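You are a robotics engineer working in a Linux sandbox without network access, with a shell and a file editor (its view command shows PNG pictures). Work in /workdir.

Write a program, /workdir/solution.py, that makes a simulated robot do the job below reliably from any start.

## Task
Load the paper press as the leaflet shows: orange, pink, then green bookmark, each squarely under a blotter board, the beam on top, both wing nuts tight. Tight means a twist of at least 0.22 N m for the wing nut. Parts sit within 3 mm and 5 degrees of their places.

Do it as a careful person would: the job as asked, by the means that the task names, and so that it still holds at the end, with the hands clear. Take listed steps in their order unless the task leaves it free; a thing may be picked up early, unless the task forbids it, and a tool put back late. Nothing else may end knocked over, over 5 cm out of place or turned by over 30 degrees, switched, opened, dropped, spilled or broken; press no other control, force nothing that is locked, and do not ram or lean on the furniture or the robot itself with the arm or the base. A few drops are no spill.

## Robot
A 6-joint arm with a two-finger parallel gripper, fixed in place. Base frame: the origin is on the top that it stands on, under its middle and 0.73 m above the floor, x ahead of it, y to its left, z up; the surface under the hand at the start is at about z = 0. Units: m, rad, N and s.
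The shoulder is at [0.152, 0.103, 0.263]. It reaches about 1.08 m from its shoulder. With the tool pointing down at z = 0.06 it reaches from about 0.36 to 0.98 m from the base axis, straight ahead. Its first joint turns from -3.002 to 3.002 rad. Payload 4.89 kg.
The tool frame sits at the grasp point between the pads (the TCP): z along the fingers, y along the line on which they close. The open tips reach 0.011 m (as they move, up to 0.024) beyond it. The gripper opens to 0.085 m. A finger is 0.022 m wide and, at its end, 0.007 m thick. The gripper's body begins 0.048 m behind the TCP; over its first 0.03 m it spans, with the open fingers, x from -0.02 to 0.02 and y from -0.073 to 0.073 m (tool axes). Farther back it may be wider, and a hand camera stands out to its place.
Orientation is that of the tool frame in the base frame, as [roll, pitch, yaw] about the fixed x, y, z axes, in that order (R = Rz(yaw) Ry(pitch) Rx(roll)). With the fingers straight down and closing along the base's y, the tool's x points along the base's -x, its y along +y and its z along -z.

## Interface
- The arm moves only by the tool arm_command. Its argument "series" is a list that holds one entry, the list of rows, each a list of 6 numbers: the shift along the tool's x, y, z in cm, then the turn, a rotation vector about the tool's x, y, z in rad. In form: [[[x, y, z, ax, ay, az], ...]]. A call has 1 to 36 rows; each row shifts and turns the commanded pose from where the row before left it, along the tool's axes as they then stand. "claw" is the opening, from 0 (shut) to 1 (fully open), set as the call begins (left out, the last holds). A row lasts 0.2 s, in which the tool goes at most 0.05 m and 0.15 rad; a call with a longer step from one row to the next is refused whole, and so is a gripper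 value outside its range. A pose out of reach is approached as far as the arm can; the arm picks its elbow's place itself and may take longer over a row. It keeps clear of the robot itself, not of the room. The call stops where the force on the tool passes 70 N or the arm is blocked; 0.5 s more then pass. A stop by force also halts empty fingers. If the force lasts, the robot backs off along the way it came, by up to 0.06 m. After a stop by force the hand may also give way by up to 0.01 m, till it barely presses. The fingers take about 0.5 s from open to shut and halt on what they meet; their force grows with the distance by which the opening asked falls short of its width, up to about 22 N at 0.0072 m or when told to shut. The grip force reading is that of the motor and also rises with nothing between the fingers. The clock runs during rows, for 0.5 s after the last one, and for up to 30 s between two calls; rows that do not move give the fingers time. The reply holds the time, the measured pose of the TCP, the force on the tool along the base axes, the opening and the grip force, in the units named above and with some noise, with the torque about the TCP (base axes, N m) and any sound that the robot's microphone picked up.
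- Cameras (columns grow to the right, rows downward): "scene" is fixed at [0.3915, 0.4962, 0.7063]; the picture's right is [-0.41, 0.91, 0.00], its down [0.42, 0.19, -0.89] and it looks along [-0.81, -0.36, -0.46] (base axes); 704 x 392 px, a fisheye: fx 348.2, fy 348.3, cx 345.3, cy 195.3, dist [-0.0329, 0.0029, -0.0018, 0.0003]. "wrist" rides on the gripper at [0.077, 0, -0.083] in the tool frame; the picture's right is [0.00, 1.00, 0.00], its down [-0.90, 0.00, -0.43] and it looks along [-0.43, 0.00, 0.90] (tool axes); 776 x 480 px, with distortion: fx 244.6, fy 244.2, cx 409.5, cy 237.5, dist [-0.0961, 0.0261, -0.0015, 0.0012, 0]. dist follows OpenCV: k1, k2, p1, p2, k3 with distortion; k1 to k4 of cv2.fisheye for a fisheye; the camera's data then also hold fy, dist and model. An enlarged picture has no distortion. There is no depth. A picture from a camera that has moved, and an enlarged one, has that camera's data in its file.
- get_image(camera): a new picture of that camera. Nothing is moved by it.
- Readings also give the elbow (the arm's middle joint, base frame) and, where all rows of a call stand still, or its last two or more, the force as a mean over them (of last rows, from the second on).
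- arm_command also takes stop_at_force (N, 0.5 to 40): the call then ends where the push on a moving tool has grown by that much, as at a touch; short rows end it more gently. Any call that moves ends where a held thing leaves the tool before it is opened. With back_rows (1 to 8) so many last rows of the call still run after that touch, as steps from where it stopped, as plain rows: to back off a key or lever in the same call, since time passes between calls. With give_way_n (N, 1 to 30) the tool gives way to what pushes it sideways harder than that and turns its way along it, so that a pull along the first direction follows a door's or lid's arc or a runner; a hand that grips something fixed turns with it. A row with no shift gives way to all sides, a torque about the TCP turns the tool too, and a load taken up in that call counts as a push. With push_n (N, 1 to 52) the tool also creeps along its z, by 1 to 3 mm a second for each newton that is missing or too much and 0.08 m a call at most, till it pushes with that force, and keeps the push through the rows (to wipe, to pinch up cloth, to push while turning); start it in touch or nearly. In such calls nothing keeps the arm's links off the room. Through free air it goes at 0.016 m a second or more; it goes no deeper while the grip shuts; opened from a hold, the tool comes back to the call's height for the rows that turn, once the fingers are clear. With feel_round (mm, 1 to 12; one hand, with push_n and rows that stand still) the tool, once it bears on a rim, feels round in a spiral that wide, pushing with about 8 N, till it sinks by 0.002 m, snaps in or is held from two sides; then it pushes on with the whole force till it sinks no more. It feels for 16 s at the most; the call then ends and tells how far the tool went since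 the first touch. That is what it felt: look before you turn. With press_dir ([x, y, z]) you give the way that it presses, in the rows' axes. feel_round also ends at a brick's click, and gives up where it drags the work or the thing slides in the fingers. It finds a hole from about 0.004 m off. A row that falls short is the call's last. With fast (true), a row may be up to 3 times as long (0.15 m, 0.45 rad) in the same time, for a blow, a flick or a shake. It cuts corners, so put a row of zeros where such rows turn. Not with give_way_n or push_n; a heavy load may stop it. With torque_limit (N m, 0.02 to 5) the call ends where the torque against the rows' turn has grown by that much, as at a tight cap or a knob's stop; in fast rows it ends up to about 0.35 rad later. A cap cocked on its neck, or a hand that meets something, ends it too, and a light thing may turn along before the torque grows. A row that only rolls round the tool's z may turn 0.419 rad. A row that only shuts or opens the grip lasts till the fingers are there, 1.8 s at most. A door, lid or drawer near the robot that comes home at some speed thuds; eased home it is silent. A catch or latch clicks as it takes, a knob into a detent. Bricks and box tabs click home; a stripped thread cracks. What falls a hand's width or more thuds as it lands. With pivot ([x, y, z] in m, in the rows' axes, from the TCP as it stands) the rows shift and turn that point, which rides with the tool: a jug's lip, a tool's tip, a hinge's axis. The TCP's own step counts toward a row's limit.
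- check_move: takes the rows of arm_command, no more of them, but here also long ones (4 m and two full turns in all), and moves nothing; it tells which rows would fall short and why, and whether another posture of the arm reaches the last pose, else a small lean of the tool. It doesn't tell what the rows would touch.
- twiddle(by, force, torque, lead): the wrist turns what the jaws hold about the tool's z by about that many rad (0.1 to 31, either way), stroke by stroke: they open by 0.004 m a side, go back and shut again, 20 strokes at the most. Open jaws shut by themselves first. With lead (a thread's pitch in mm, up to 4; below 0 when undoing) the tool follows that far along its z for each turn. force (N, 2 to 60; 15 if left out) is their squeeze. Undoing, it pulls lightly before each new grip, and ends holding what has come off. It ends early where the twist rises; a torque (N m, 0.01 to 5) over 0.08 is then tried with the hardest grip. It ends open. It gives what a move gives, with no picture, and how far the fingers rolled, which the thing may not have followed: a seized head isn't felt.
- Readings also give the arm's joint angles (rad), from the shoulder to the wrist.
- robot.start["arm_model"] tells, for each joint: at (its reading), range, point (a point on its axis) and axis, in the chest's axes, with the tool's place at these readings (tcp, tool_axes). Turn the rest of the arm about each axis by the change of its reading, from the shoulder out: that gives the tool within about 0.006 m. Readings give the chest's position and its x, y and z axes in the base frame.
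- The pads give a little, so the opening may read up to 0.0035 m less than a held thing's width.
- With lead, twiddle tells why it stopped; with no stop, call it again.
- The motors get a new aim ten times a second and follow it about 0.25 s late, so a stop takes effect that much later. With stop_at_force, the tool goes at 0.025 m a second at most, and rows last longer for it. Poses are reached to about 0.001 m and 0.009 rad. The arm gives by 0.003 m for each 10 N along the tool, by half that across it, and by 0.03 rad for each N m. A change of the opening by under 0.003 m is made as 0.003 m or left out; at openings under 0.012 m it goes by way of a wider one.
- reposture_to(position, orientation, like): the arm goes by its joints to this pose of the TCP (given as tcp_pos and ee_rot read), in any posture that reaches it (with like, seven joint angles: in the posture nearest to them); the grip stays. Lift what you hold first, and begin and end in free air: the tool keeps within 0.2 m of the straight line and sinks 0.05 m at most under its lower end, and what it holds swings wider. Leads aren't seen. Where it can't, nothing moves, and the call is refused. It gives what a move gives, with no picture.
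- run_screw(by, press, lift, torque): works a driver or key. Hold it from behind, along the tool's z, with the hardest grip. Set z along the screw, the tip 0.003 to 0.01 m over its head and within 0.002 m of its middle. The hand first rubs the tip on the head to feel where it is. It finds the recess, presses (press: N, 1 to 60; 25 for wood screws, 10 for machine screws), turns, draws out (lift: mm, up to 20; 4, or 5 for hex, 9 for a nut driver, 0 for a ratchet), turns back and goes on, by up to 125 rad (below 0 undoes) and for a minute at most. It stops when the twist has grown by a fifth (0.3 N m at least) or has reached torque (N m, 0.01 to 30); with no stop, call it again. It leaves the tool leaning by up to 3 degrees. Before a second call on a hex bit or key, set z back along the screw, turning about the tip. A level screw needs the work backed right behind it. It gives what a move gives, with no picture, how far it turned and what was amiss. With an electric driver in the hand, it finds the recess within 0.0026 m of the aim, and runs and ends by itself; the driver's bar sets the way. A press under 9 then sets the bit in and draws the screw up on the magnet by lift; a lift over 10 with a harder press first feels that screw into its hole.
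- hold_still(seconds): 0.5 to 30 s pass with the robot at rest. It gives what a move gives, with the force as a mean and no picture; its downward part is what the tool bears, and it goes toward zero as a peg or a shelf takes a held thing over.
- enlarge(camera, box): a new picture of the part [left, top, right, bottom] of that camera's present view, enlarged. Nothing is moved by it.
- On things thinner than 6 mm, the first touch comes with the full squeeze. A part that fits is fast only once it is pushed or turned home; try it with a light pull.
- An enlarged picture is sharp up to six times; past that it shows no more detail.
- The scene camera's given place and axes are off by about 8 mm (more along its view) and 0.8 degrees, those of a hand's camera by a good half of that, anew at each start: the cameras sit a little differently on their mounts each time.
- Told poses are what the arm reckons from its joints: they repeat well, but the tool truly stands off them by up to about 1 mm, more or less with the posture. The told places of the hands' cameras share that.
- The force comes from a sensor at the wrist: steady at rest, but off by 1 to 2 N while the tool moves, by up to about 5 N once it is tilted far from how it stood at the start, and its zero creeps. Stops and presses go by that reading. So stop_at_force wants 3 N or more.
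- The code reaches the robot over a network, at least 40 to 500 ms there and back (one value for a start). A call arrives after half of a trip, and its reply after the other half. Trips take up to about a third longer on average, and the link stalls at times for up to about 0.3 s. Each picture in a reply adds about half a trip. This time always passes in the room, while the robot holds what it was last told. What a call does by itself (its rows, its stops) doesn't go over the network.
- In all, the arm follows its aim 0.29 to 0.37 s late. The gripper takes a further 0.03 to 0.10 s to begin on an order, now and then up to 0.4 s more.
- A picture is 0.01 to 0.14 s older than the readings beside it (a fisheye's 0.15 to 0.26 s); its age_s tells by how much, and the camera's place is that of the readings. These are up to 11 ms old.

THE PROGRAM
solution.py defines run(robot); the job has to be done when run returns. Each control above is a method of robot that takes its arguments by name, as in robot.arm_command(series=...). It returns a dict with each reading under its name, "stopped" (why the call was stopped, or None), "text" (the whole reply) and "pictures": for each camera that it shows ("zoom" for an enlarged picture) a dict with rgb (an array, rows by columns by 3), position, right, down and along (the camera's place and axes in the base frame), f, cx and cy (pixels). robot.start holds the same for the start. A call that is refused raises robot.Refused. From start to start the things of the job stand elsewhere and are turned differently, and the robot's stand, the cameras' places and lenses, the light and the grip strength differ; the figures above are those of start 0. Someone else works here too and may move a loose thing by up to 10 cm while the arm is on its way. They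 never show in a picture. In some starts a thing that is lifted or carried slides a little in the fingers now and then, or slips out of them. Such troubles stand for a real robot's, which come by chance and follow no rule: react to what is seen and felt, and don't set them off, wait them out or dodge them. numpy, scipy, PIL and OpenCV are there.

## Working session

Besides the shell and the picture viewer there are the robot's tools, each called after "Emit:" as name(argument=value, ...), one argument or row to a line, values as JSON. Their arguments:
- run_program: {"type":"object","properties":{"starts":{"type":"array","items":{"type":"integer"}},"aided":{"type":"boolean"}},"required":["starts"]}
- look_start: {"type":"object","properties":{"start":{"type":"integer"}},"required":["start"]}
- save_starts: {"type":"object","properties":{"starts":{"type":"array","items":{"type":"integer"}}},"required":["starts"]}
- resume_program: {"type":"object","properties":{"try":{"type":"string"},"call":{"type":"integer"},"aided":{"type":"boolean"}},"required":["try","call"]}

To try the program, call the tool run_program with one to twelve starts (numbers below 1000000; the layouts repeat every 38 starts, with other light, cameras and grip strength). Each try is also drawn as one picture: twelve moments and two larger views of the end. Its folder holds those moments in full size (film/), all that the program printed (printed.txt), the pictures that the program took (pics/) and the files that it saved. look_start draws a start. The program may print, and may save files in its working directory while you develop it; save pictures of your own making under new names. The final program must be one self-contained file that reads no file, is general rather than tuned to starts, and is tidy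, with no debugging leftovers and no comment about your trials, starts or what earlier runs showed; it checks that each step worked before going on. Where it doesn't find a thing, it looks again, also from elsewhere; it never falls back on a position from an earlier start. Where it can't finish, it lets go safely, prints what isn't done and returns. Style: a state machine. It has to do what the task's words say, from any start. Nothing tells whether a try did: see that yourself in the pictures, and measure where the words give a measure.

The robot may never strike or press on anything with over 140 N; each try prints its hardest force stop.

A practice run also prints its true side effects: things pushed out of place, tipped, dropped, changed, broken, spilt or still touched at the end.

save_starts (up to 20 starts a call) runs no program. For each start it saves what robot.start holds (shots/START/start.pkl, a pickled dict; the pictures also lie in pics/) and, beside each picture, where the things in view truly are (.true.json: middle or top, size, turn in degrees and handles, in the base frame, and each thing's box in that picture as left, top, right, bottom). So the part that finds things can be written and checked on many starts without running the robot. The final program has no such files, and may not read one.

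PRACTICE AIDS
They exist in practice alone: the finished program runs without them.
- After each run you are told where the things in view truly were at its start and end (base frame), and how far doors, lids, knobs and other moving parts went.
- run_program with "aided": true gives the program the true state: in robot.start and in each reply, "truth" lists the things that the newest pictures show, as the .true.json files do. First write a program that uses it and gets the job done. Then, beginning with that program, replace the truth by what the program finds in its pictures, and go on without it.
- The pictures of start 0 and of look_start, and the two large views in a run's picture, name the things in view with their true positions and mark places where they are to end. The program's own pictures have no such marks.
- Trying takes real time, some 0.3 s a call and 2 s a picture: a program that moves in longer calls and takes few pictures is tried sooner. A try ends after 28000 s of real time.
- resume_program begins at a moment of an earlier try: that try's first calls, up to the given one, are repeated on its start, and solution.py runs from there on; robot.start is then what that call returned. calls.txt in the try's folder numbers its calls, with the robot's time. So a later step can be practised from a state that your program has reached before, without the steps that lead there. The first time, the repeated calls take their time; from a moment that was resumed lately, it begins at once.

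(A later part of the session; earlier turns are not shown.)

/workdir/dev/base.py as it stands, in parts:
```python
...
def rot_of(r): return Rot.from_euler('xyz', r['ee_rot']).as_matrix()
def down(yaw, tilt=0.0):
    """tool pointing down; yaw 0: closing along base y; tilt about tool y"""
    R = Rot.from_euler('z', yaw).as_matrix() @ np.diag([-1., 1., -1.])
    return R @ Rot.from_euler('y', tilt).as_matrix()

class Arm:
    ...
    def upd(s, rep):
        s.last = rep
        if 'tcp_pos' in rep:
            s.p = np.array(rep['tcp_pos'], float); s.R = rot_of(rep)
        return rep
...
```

View /workdir/runs/004_start0/film.png

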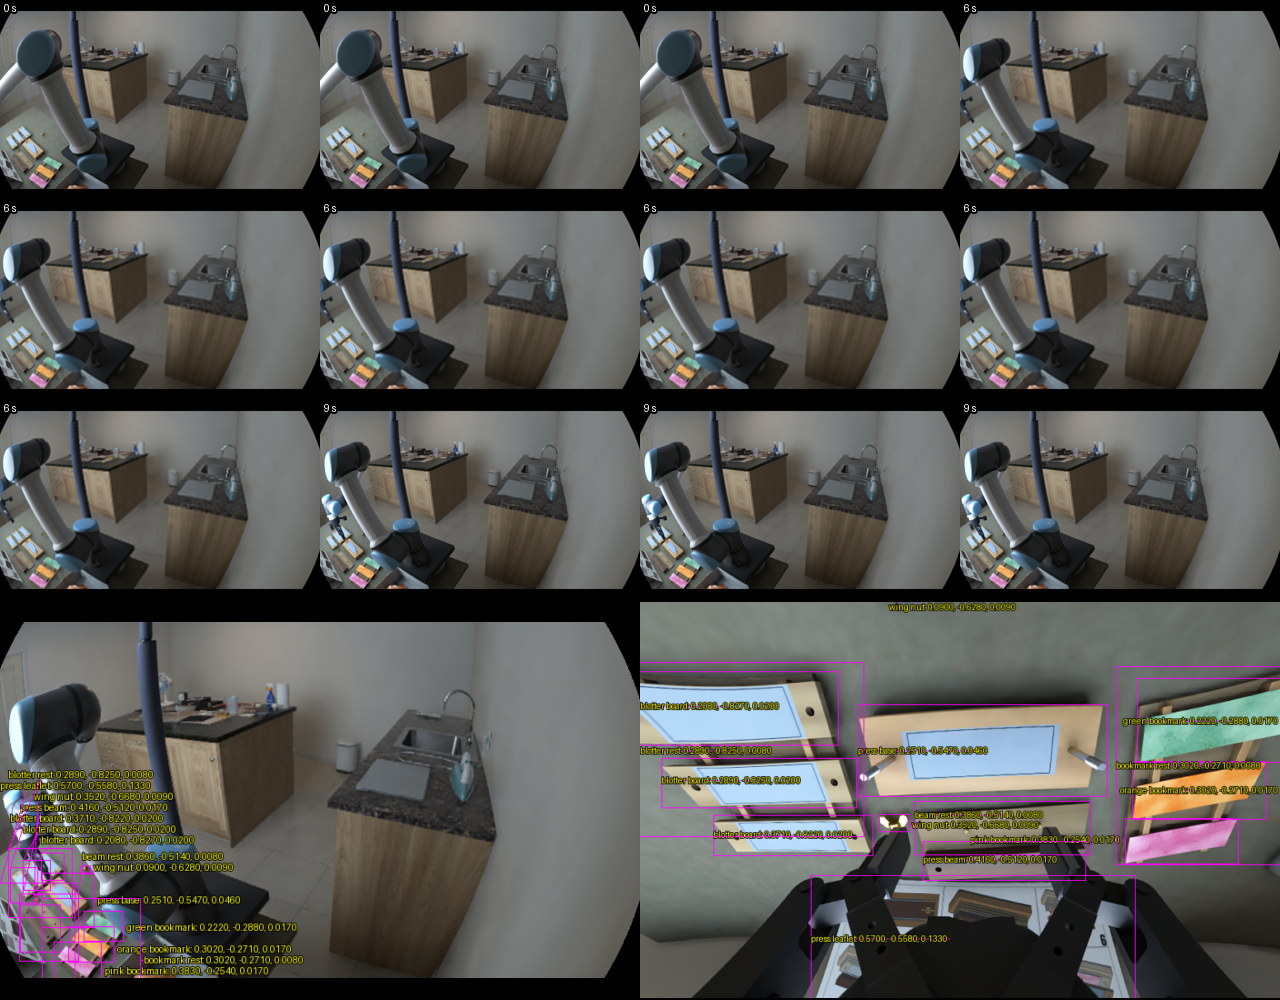

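```bash
cd /workdir; python3 -c "
from PIL import Image
im=Image.open('runs/004_start0/pics/004_zoom.png').rotate(180); im=im.resize((im.width*2,im.height*2),Image.LANCZOS); im.save('pics/leaf.png')"
```

```text
(no output)
```

View /workdir/pics/leaf.png

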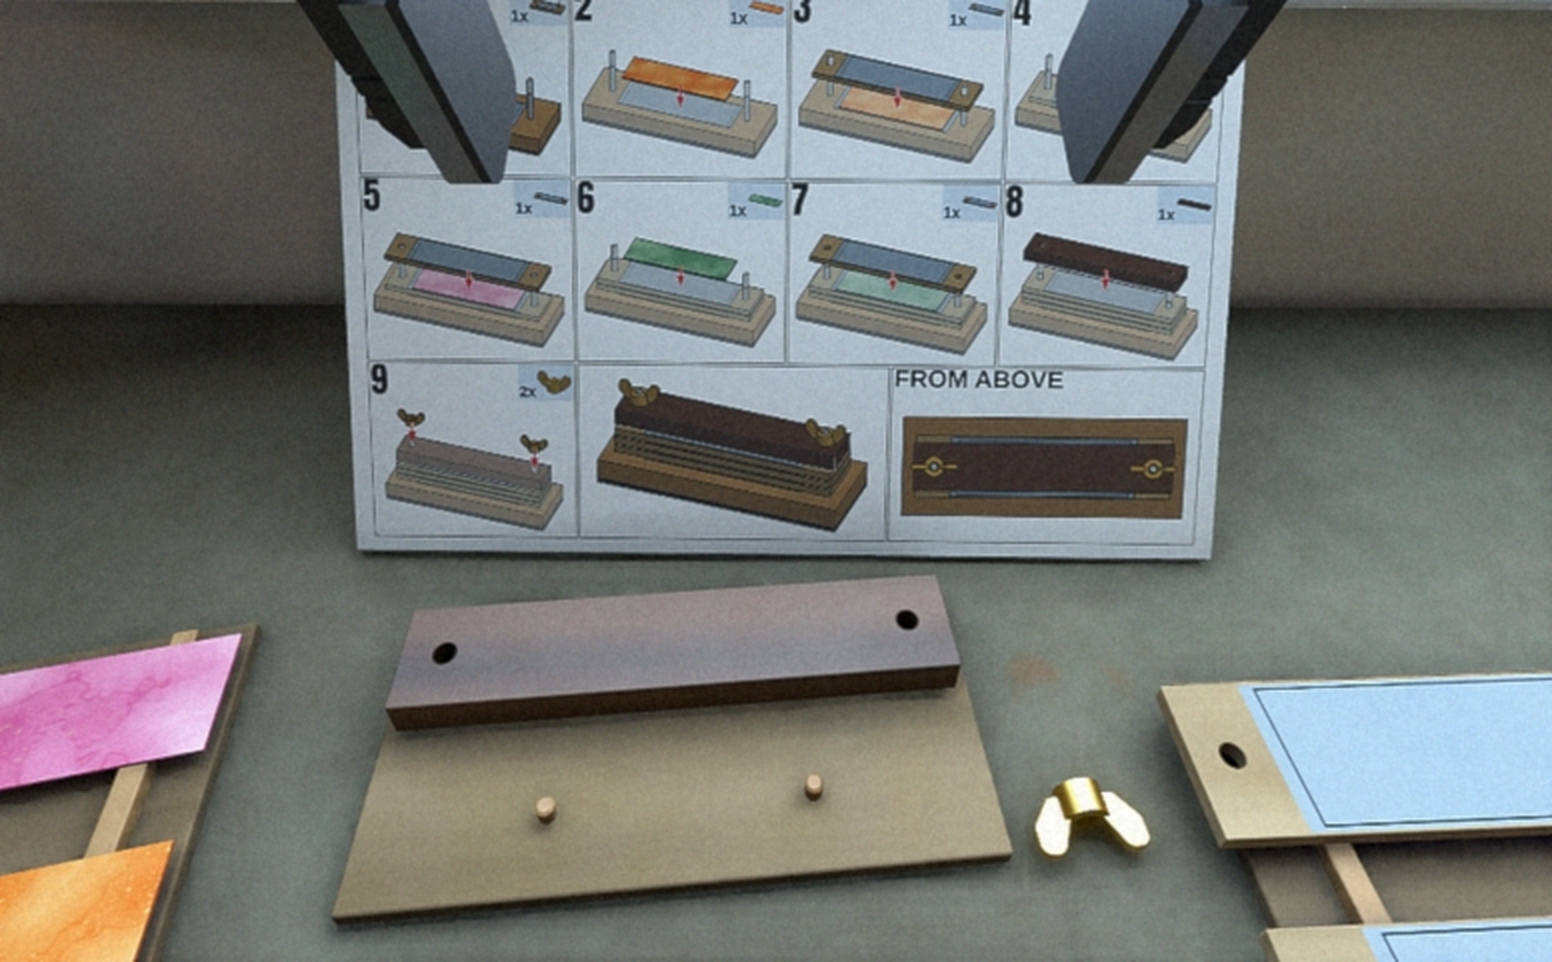

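View /workdir/runs/004_start0/pics/007_wrist.png

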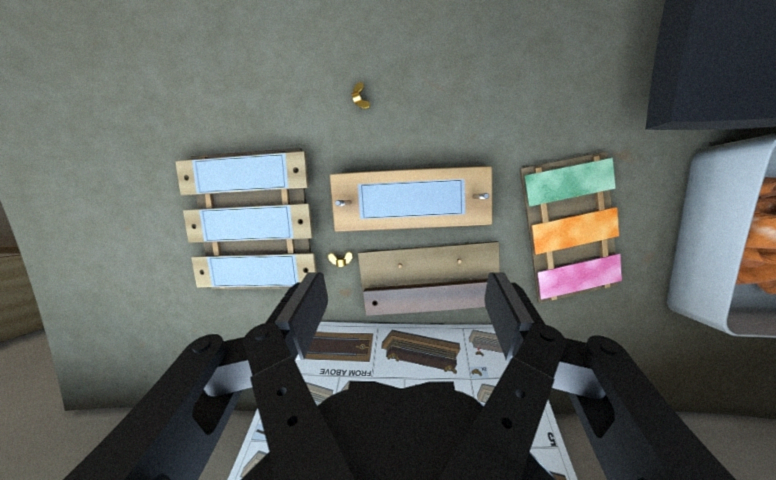

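View /workdir/runs/004_start0/pics/011_zoom.png

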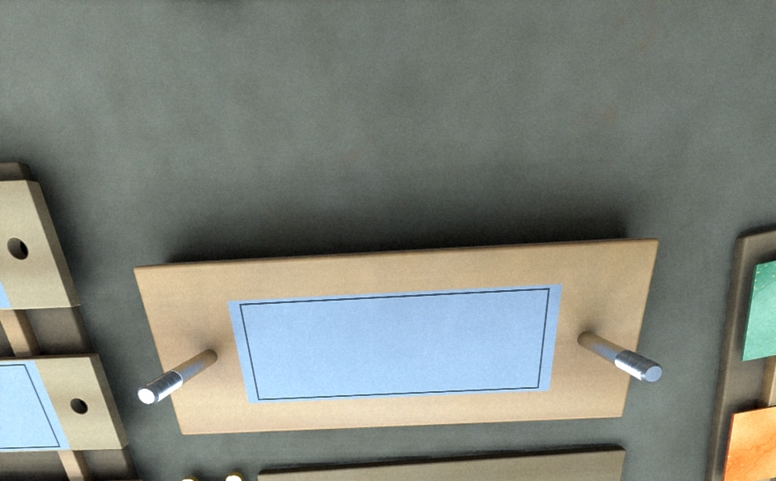

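```bash
cd /workdir; python3 -c "
from PIL import Image
import json
W=Image.new('RGB',(388*5,240*8))
for s in range(38):
    im=Image.open(f'shots/{s}/pics/000_wrist.png').resize((388,240),Image.LANCZOS); W.paste(im,(388*(s%5),240*(s//5)))
W.save('pics/mont.png')
for s in range(38):
    th={}
    for c in ('scene','wrist'):
        for t in json.load(open(f'shots/{s}/pics/000_{c}.true.json'))['things']:
            if t['name']=='wing nut': th[tuple(t['centre'])]=t
    print(s,[(t['centre'],t['yaw'],t['tilt'],t['foot_top_z']) for t in th.values() if t['foot_top_z']!=[0,0.018] or t['tilt']!=90])
" | grep -v '\[\]$'
```

```text
2 [([0.333, -0.402, 0.009], 52.0, 90, [-0.007, 0.024]), ([0.302, -0.628, 0.009], 91.0, 90, [-0.007, 0.024])]
3 [([0.351, -0.439, 0.017], 69.0, 90, [0.008, 0.026])]
6 [([0.34, -0.585, 0.017], 150.0, 90, [0.008, 0.026])]
8 [([0.338, -0.615, 0.009], -55.0, 90, [-0.007, 0.024])]
9 [([0.324, -0.525, 0.009], 121.0, 90, [-0.007, 0.024])]
10 [([0.332, -0.633, 0.017], 14.0, 90, [0.008, 0.026])]
12 [([0.337, -0.57, 0.011], -174.0, 0, [0.0, 0.022])]
13 [([0.355, -0.464, 0.017], -107.0, 90, [0.008, 0.026]), ([0.347, -0.541, 0.017], 91.0, 90, [0.008, 0.026])]
14 [([0.352, -0.552, 0.017], 70.0, 90, [0.008, 0.026]), ([0.357, -0.63, 0.019], -90.0, 0, [0.008, 0.03])]
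15 [([0.337, -0.544, 0.017], -89.0, 90, [0.008, 0.026])]
18 [([0.319, -0.608, 0.009], -130.0, 90, [-0.007, 0.024])]
19 [([0.34, -0.396, 0.011], -19.0, 0, [0.0, 0.022]), ([0.358, -0.557, 0.017], 69.0, 90, [0.001, 0.032])]
20 [([0.324, -0.654, 0.009], 58.0, 90, [-0.007, 0.024])]
21 [([0.326, -0.473, 0.009], 153.0, 90, [-0.007, 0.024])]
22 [([0.335, -0.368, 0.017], 121.0, 90, [0.001, 0.032])]
23 [([0.343, -0.626, 0.017], 80.0, 90, [0.001, 0.032])]
24 [([0.356, -0.648, 0.017], -97.0, 90, [0.008, 0.026])]
25 [([0.367, -0.4, 0.009], 86.0, 90, [-0.007, 0.024]), ([0.337, -0.488, 0.017], 72.0, 90, [0.008, 0.026])]
26 [([0.344, -0.542, 0.017], -86.0, 90, [0.008, 0.026]), ([0.352, -0.655, 0.017], 14.0, 90, [0.008, 0.026])]
27 [([0.349, -0.409, 0.017], -153.0, 90, [0.008, 0.026]), ([0.355, -0.623, 0.017], -21.0, 90, [0.008, 0.026])]
28 [([0.313, -0.676, 0.008], -120.0, 122, [-0.006, 0.021])]
29 [([0.346, -0.527, 0.017], -158.0, 90, [0.008, 0.026])]
30 [([0.346, -0.445, 0.009], -156.0, 90, [-0.007, 0.024])]
31 [([0.346, -0.377, 0.017], -165.0, 90, [0.008, 0.026])]
32 [([0.329, -0.71, 0.017], 93.0, 90, [0.008, 0.026])]
33 [([0.324, -0.411, 0.009], 91.0, 90, [-0.007, 0.024])]
34 [([0.341, -0.504, 0.017], -72.0, 90, [0.008, 0.026])]
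37 [([0.357, -0.38, 0.019], -90.0, 0, [0.008, 0.03])]
```

View /workdir/pics/mont.png

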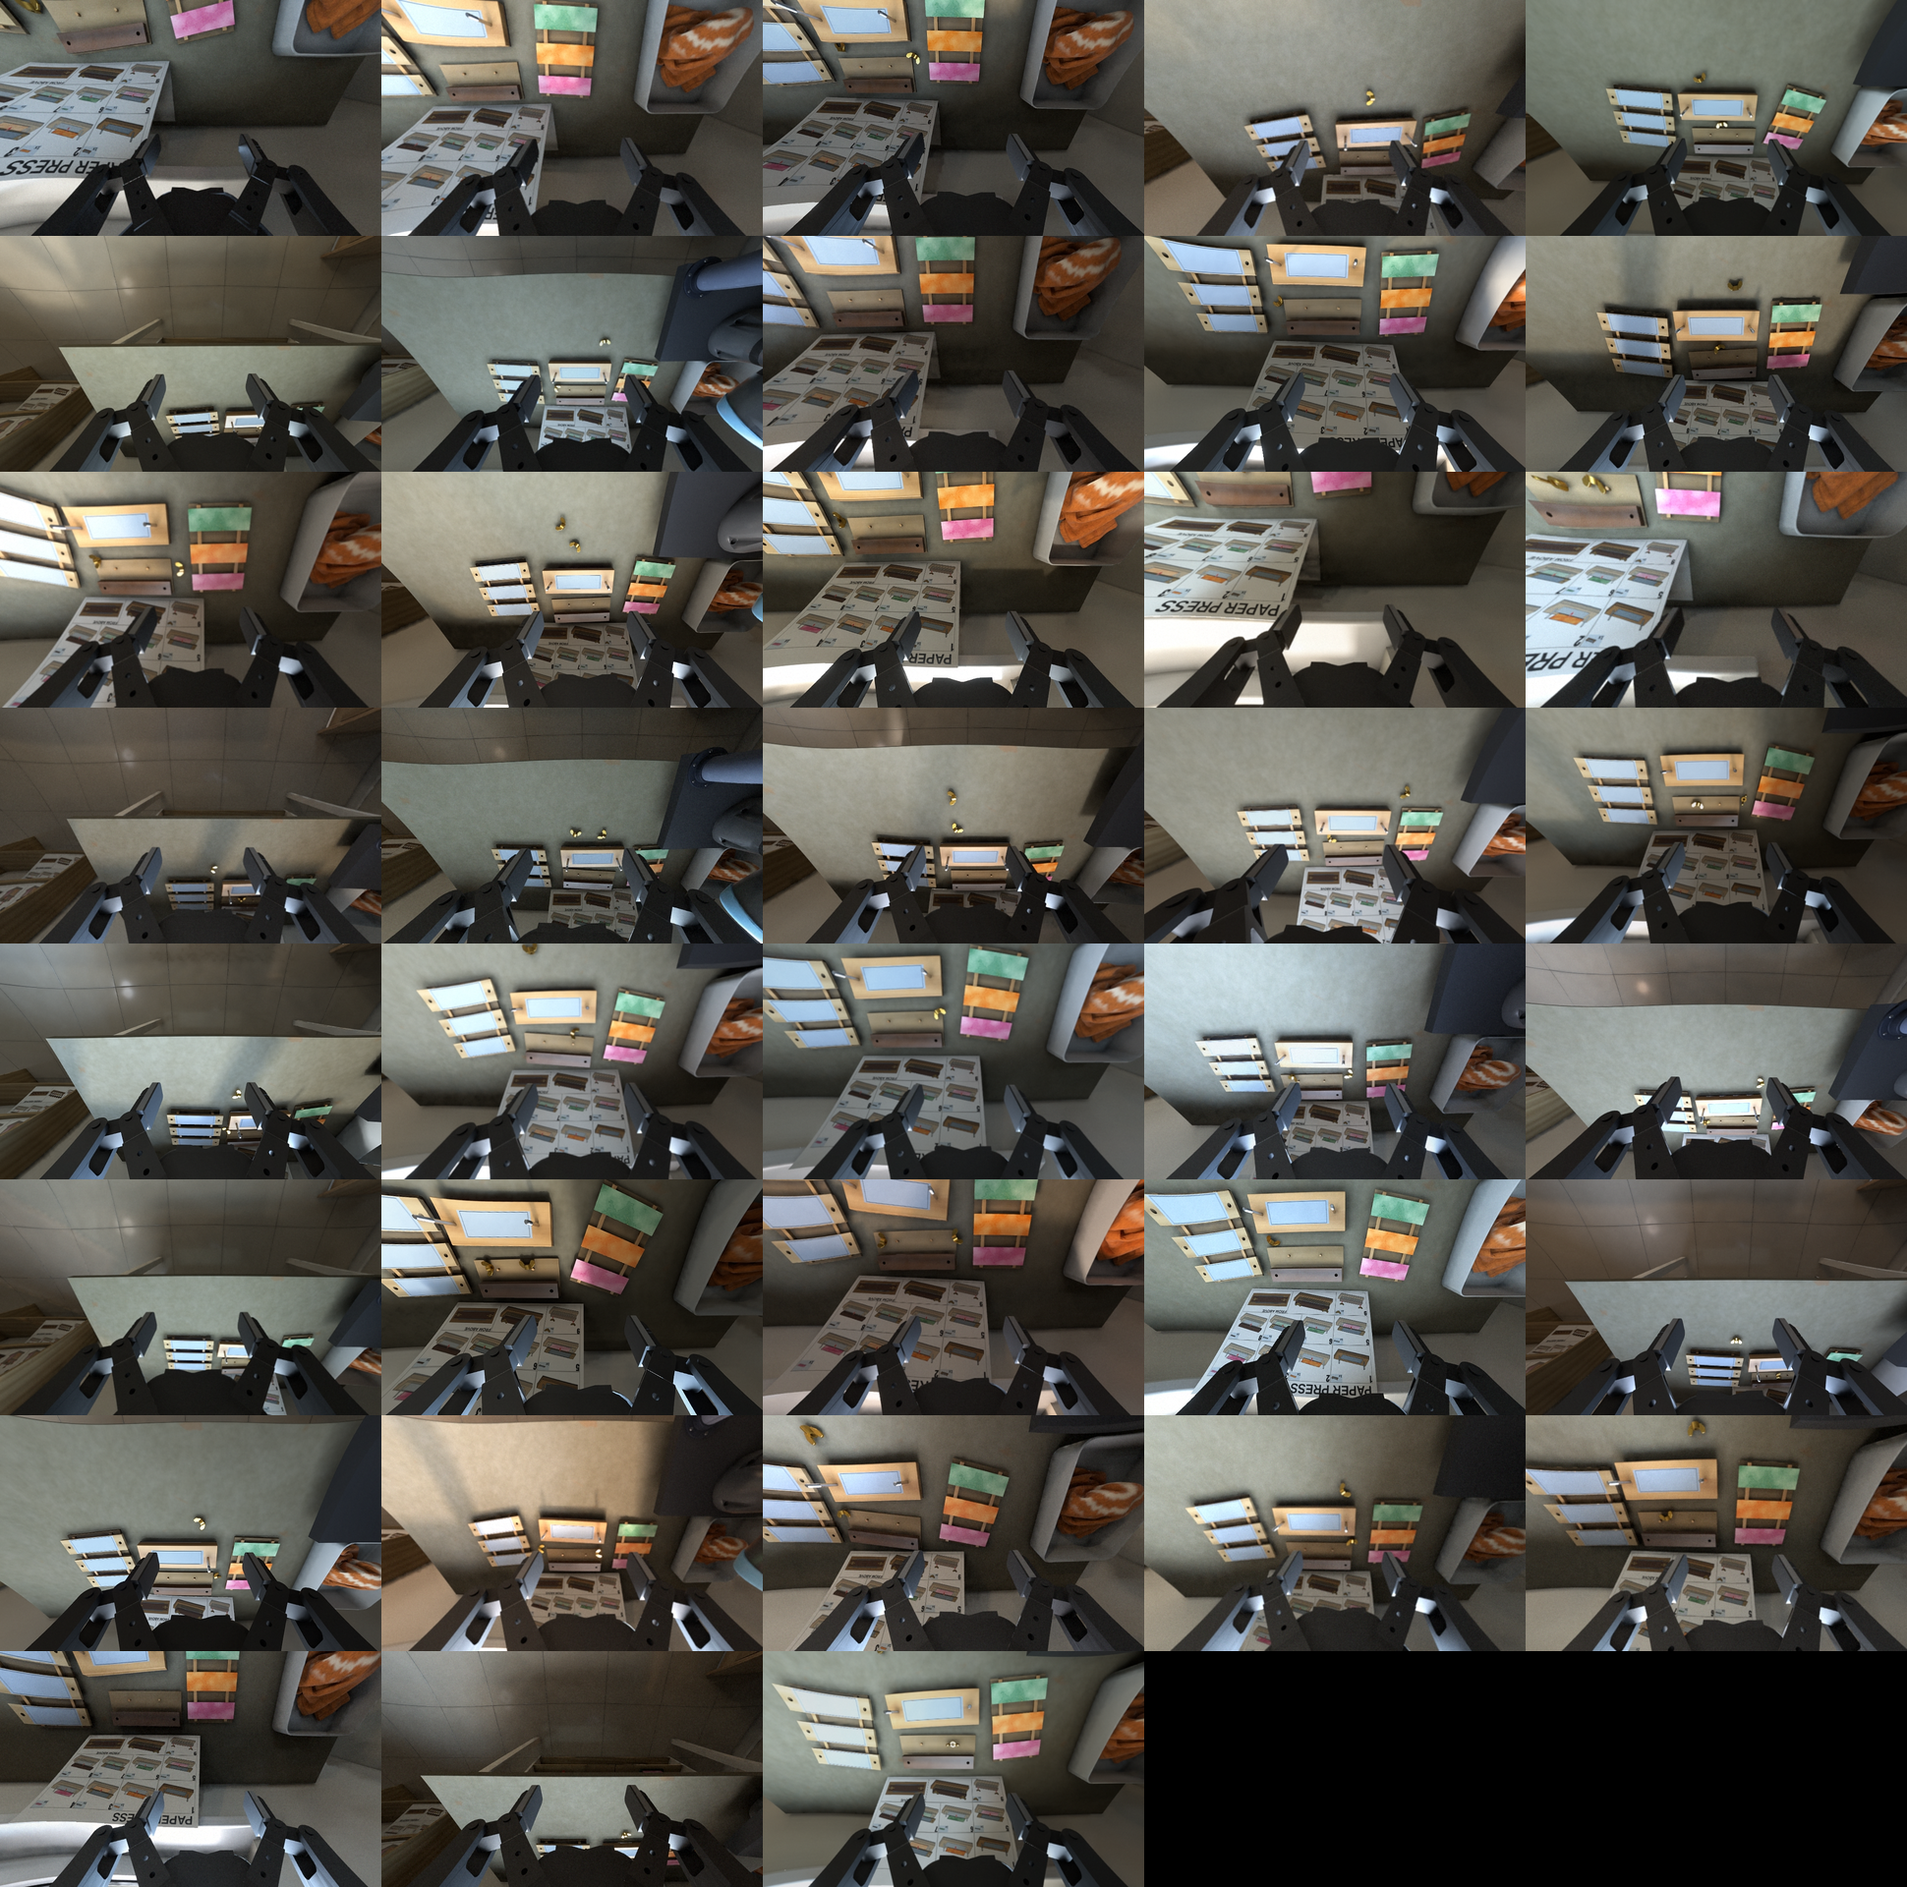

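```bash
cd /workdir; cat >> dev/base.py <<'E'

def project(pic, P):
    P = np.atleast_2d(P) - pic['position']
    c = np.stack([P @ pic['right'], P @ pic['down'], P @ pic['along']], 1)
    x, y = c[:, 0] / c[:, 2], c[:, 1] / c[:, 2]
    if 'dist' in pic and pic['dist'] is not None:
        k1, k2, p1, p2, k3 = pic['dist']; r2 = x * x + y * y
        s = 1 + r2 * (k1 + r2 * (k2 + r2 * k3))
        x, y = x * s + 2 * p1 * x * y + p2 * (r2 + 2 * x * x), y * s + p1 * (r2 + 2 * y * y) + 2 * p2 * x * y
    return np.stack([pic['f'] * x + pic['cx'], pic.get('fy', pic['f']) * y + pic['cy']], 1)

def wrist_pic(a, ref):
    """predicted wrist camera at the present pose"""
    R0 = rot_of(ref); p0 = np.array(ref['tcp_pos']); w = dict(ref['pictures']['wrist']); D = a.R @ R0.T
    w['position'] = a.p + D @ (w['position'] - p0)
    for k in ('right', 'down', 'along'): w[k] = D @ w[k]
    return w

def zoom_on(a, P, half):
    w = wrist_pic(a, a.r.start); P = np.array(P, float)
    u = project(w, P)[0]; d = np.linalg.norm(P - w['position'])
    hh = max(40, half / d * w['f'] * 1.1); hw = hh * 776 / 480
    box = [int(max(0, u[0] - hw)), int(max(0, u[1] - hh)), int(min(775, u[0] + hw)), int(min(479, u[1] + hh))]
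    r = a.r.enlarge(camera='wrist', box=box); r['box'] = box; r['tool'] = (a.p.copy(), a.R.copy())
    return r
E
cat dev/base.py > solution.py; cat >> solution.py <<'E'

def run(robot):
    a = Arm(robot)
    shots = []
    def full(tag):
        r = robot.get_image(camera='wrist'); r['tool'] = (a.p.copy(), a.R.copy()); shots.append((tag, r)); return r
    def z(tag, P, half): shots.append((tag, zoom_on(a, P, half)))
    def go(p, R):
        r = a.go(p, R); r = a.upd(robot.hold_still(seconds=0.5)); print(p, r['tcp_pos'], r['stopped'], r['text'].split('joints allow')[-1][:50])
    go([0.45, -0.3, 0.36], down(0))
    go([0.30, -0.55, 0.30], down(0, 0.3)); T = full('top')['truth']
    get = lambda n: [t for t in T if t['name'] == n]
    B = np.array(get('press base')[0]['centre']); yb = np.radians(get('press base')[0]['yaw']); u = np.array([np.cos(yb), np.sin(yb), 0]); B[2] = 0.022
    for yaw in (0, 1.2, -1.5, -3.0, 0):
        R = down(yaw); go(B + [0, 0, 0.15] + R[:, 0] * -0.0, R); full('base%.1f' % yaw); z('basez%.1f' % yaw, B, 0.085)
        if yaw == -3.0: go(B + [0, 0, 0.15], down(-1.5))
    z('stud0', B + u * 0.098 + [0, 0, 0.04], 0.04); z('stud1', B - u * 0.098 + [0, 0, 0.04], 0.04)
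    go(B + [-0.10, -0.098, 0.09], down(0, -0.6)); z('studside', B + u * 0.098 + [0, 0, 0.035], 0.05); z('studtop', B + u * 0.098 + [0, 0, 0.065], 0.01)
    go(B + [-0.10, -0.098, 0.14], down(0))
    N = sorted([t['centre'] for t in get('wing nut')])[0]; N = np.array(N)
    for yaw, tilt, off in ((0, 0.4, 0.07), (0, 0, 0), (-1.5, 0, 0), (-3.0, 0, 0), (-1.5, -0.5, 0), (0, -0.5, 0), (1.2, -0.5, 0)):
        R = down(yaw, tilt); p = N + [0, 0, 0.075] - off * down(yaw)[:, 0] + (0.05 * down(yaw)[:, 0] if tilt < 0 else 0)
        go(p, R); z('nut%.1f_%.1f' % (yaw, tilt), N, 0.02)
    go(N + [0, 0, 0.2], down(0))
    bd = sorted([t['centre'] for t in get('blotter board')])[0]
    go(np.array(bd) + [0.04, 0, 0.12], down(0)); full('board'); z('boardz', bd, 0.08); z('hole', np.array(bd) + [0, 0.098, 0], 0.02)
    bm = np.array(get('press beam')[0]['centre'])
    go(bm + [-0.05, 0, 0.16], down(0)); z('beam', bm - [0.03, 0, 0], 0.08);  z('beamhole', bm + [0, 0.098, 0.009], 0.02); z('peg', bm + [-0.058, 0.05, 0], 0.02)
    go(np.array(get('orange bookmark')[0]['centre']) + [0.0, 0, 0.14], down(0)); full('bm'); z('bmz', get('orange bookmark')[0]['centre'], 0.06)
    pickle.dump(shots, open('shots.pkl', 'wb'))
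E
```

```text
(no output)
```

Emit:
run_program(
  starts=[0],
  aided=true,
)

```text
start 0: the program ran to its end; ended at 79 s after 72 calls; force stops 0; side effects: none; picture: runs/005_start0/film.png
truly, at the start (base frame, m): press base middle [0.251, -0.547, 0.046], turned -87.0 degrees; orange bookmark middle [0.302, -0.271, 0.017], turned -78.0 degrees; blotter board middle [0.208, -0.827, 0.02], turned -88.0 degrees; pink bookmark middle [0.383, -0.254, 0.017], turned -78.0 degrees; blotter board middle [0.289, -0.825, 0.02], turned -88.0 degrees; green bookmark middle [0.222, -0.288, 0.017], turned -78.0 degrees; blotter board middle [0.371, -0.822, 0.02], turned -88.0 degrees; press beam middle [0.416, -0.512, 0.017], turned -85.0 degrees; wing nut middle [0.352, -0.668, 0.009], turned -85.0 degrees; wing nut middle [0.09, -0.628, 0.009], turned -162.0 degrees; press leaflet middle [0.57, -0.558, 0.133], turned -91.0 degrees; bookmark rest middle [0.302, -0.271, 0.008], turned -78.0 degrees; beam rest middle [0.386, -0.514, 0.008], turned -85.0 degrees
truly, at the end (base frame, m): press base middle [0.251, -0.547, 0.046], turned -87.0 degrees; orange bookmark middle [0.302, -0.271, 0.017], turned -78.0 degrees; pink bookmark middle [0.383, -0.254, 0.017], turned -78.0 degrees; blotter board middle [0.289, -0.825, 0.02], turned -88.0 degrees; green bookmark middle [0.222, -0.288, 0.017], turned -78.0 degrees; blotter board middle [0.371, -0.822, 0.02], turned -88.0 degrees; press beam middle [0.416, -0.512, 0.017], turned -85.0 degrees; wing nut middle [0.352, -0.668, 0.009], turned -85.0 degrees; wing nut middle [0.09, -0.628, 0.009], turned -162.0 degrees; bookmark rest middle [0.302, -0.271, 0.008], turned -78.0 degrees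; beam rest middle [0.386, -0.514, 0.008], turned -85.0 degrees; orange t-shirt middle [0.301, 0.053, 0.036], its own corners (two of the hem, then the upper outer ends) [[0.305, -0.026, 0.005], [0.297, 0.046, 0.005], [0.399, 0.102, 0.005], [0.224, -0.002, 0.005]], the middle of its top edge [0.324, 0.137, 0.009], 21% lying open; shirt basket middle [0.31, 0.05, 0.043], turned 0.0 degrees; press leaflet middle [0.57, -0.558, 0.133], turned -91.0 degrees
[0.45, -0.3, 0.36] [0.4502, -0.2998, 0.3602] None time_s: 2.7
tcp_pos: [0.4502, -0.2998, 0.3602]
ee_
[0.3, -0.55, 0.3] [0.2997, -0.5509, 0.3003] None time_s: 6.1
tcp_pos: [0.2997, -0.5509, 0.3003]
ee_
[ 0.251 -0.547  0.172] [0.2514, -0.5471, 0.1726] None time_s: 9.0
tcp_pos: [0.2514, -0.5471, 0.1726]
ee_
[ 0.251 -0.547  0.172] [0.2514, -0.5472, 0.1718] None time_s: 13.0
tcp_pos: [0.2514, -0.5472, 0.1718]
ee
[ 0.251 -0.547  0.172] [0.2513, -0.5473, 0.1715] None time_s: 19.3
tcp_pos: [0.2513, -0.5473, 0.1715]
ee
[ 0.251 -0.547  0.172] [0.2515, -0.547, 0.1712] None time_s: 23.9
tcp_pos: [0.2515, -0.547, 0.1712]
ee_
[ 0.251 -0.547  0.172] [0.2515, -0.547, 0.1717] None time_s: 28.4
tcp_pos: [0.2515, -0.547, 0.1717]
ee_
[ 0.251 -0.547  0.172] [0.2517, -0.547, 0.1722] None time_s: 32.5
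tcp_pos: [0.2517, -0.547, 0.1722]
ee_
[ 0.151 -0.645  0.112] [0.1505, -0.645, 0.1126] None time_s: 36.3
tcp_pos: [0.1505, -0.645, 0.1126]
ee_
[ 0.151 -0.645  0.162] [0.1511, -0.6453, 0.1616] None time_s: 39.6
tcp_pos: [0.1511, -0.6453, 0.1616]
ee
[ 0.16  -0.628  0.084] [0.1606, -0.628, 0.0845] None time_s: 42.0
tcp_pos: [0.1606, -0.628, 0.0845]
ee_
[ 0.09  -0.628  0.084] [0.0896, -0.6283, 0.0832] None time_s: 44.7
tcp_pos: [0.0896, -0.6283, 0.0832]
ee
[ 0.09  -0.628  0.084] [0.0897, -0.6285, 0.0844] None time_s: 49.0
tcp_pos: [0.0897, -0.6285, 0.0844]
ee
[ 0.09  -0.628  0.084] [0.0899, -0.6273, 0.0845] None time_s: 53.3
tcp_pos: [0.0899, -0.6273, 0.0845]
ee
[ 0.08646314 -0.57812525  0.084     ] [0.0871, -0.5787, 0.0841] None time_s: 57.8
tcp_pos: [0.0871, -0.5787, 0.0841]
ee
[ 0.04  -0.628  0.084] [0.0712, -0.5948, 0.0841] None time_s: 60.7
tcp_pos: [0.0712, -0.5948, 0.0841]
ee
[ 0.07188211 -0.67460195  0.084     ] [0.0712, -0.5948, 0.084] None time_s: 63.0
tcp_pos: [0.0712, -0.5948, 0.084]
ee_
[ 0.09  -0.628  0.209] [0.071, -0.5949, 0.0849] None time_s: 65.2
tcp_pos: [0.071, -0.5949, 0.0849]
ee_
[ 0.248 -0.827  0.14 ] [0.2484, -0.8276, 0.1391] None time_s: 69.6
tcp_pos: [0.2484, -0.8276, 0.1391]
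ee
[ 0.366 -0.512  0.177] [0.3656, -0.5126, 0.1775] None time_s: 74.5
tcp_pos: [0.3656, -0.5126, 0.1775]
ee
[ 0.302 -0.271  0.157] [0.3027, -0.2712, 0.1566] None time_s: 78.3
tcp_pos: [0.3027, -0.2712, 0.1566]
ee
```

```bash
cd /workdir; cat > dev/mont.py <<'E'
import sys,pickle,numpy as np,cv2
def mont(ims,cols,out,scale=1.0,labels=None):
    h=int(max(i.shape[0] for i in ims)*scale);w=int(max(i.shape[1] for i in ims)*scale)
    rows=(len(ims)+cols-1)//cols
    M=np.zeros((rows*h,cols*w,3),np.uint8)
    for k,i in enumerate(ims):
        if i.ndim==2: i=np.dstack([i]*3)
        i=np.ascontiguousarray(i.astype(np.uint8))
        if scale!=1: i=cv2.resize(i,(int(i.shape[1]*scale),int(i.shape[0]*scale)),interpolation=cv2.INTER_AREA if scale<1 else cv2.INTER_CUBIC)
        if labels: cv2.putText(i,str(labels[k]),(3,14),0,0.5,(255,255,0),1)
        M[(k//cols)*h:(k//cols)*h+i.shape[0],(k%cols)*w:(k%cols)*w+i.shape[1]]=i
    cv2.imwrite(out,M[...,::-1])
def pic(r): return list(r['pictures'].values())[0]
if __name__=='__main__':
    S=pickle.load(open(sys.argv[1],'rb'))
    print([t for t,_ in S])
    S=[s for s in S if any(s[0].startswith(p) for p in sys.argv[4:])]
    mont([pic(r)['rgb'] for _,r in S],int(sys.argv[2]),'pics/m.png',float(sys.argv[3]),[t for t,_ in S])
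E
python3 dev/mont.py runs/005_start0/shots.pkl 2 1 stud hole beamh peg nut0.0_0.4; cp pics/m.png pics/m1.png;  python3 dev/mont.py runs/005_start0/shots.pkl 2 1 nut0.0_0.0 nut-1 nut-3 bmz beam
```

```text
['top', 'base0.0', 'basez0.0', 'base1.2', 'basez1.2', 'base-1.5', 'basez-1.5', 'base-3.0', 'basez-3.0', 'base0.0', 'basez0.0', 'stud0', 'stud1', 'studside', 'studtop', 'nut0.0_0.4', 'nut0.0_0.0', 'nut-1.5_0.0', 'nut-3.0_0.0', 'nut-1.5_-0.5', 'nut0.0_-0.5', 'nut1.2_-0.5', 'board', 'boardz', 'hole', 'beam', 'beamhole', 'peg', 'bm', 'bmz']
['top', 'base0.0', 'basez0.0', 'base1.2', 'basez1.2', 'base-1.5', 'basez-1.5', 'base-3.0', 'basez-3.0', 'base0.0', 'basez0.0', 'stud0', 'stud1', 'studside', 'studtop', 'nut0.0_0.4', 'nut0.0_0.0', 'nut-1.5_0.0', 'nut-3.0_0.0', 'nut-1.5_-0.5', 'nut0.0_-0.5', 'nut1.2_-0.5', 'board', 'boardz', 'hole', 'beam', 'beamhole', 'peg', 'bm', 'bmz']
```

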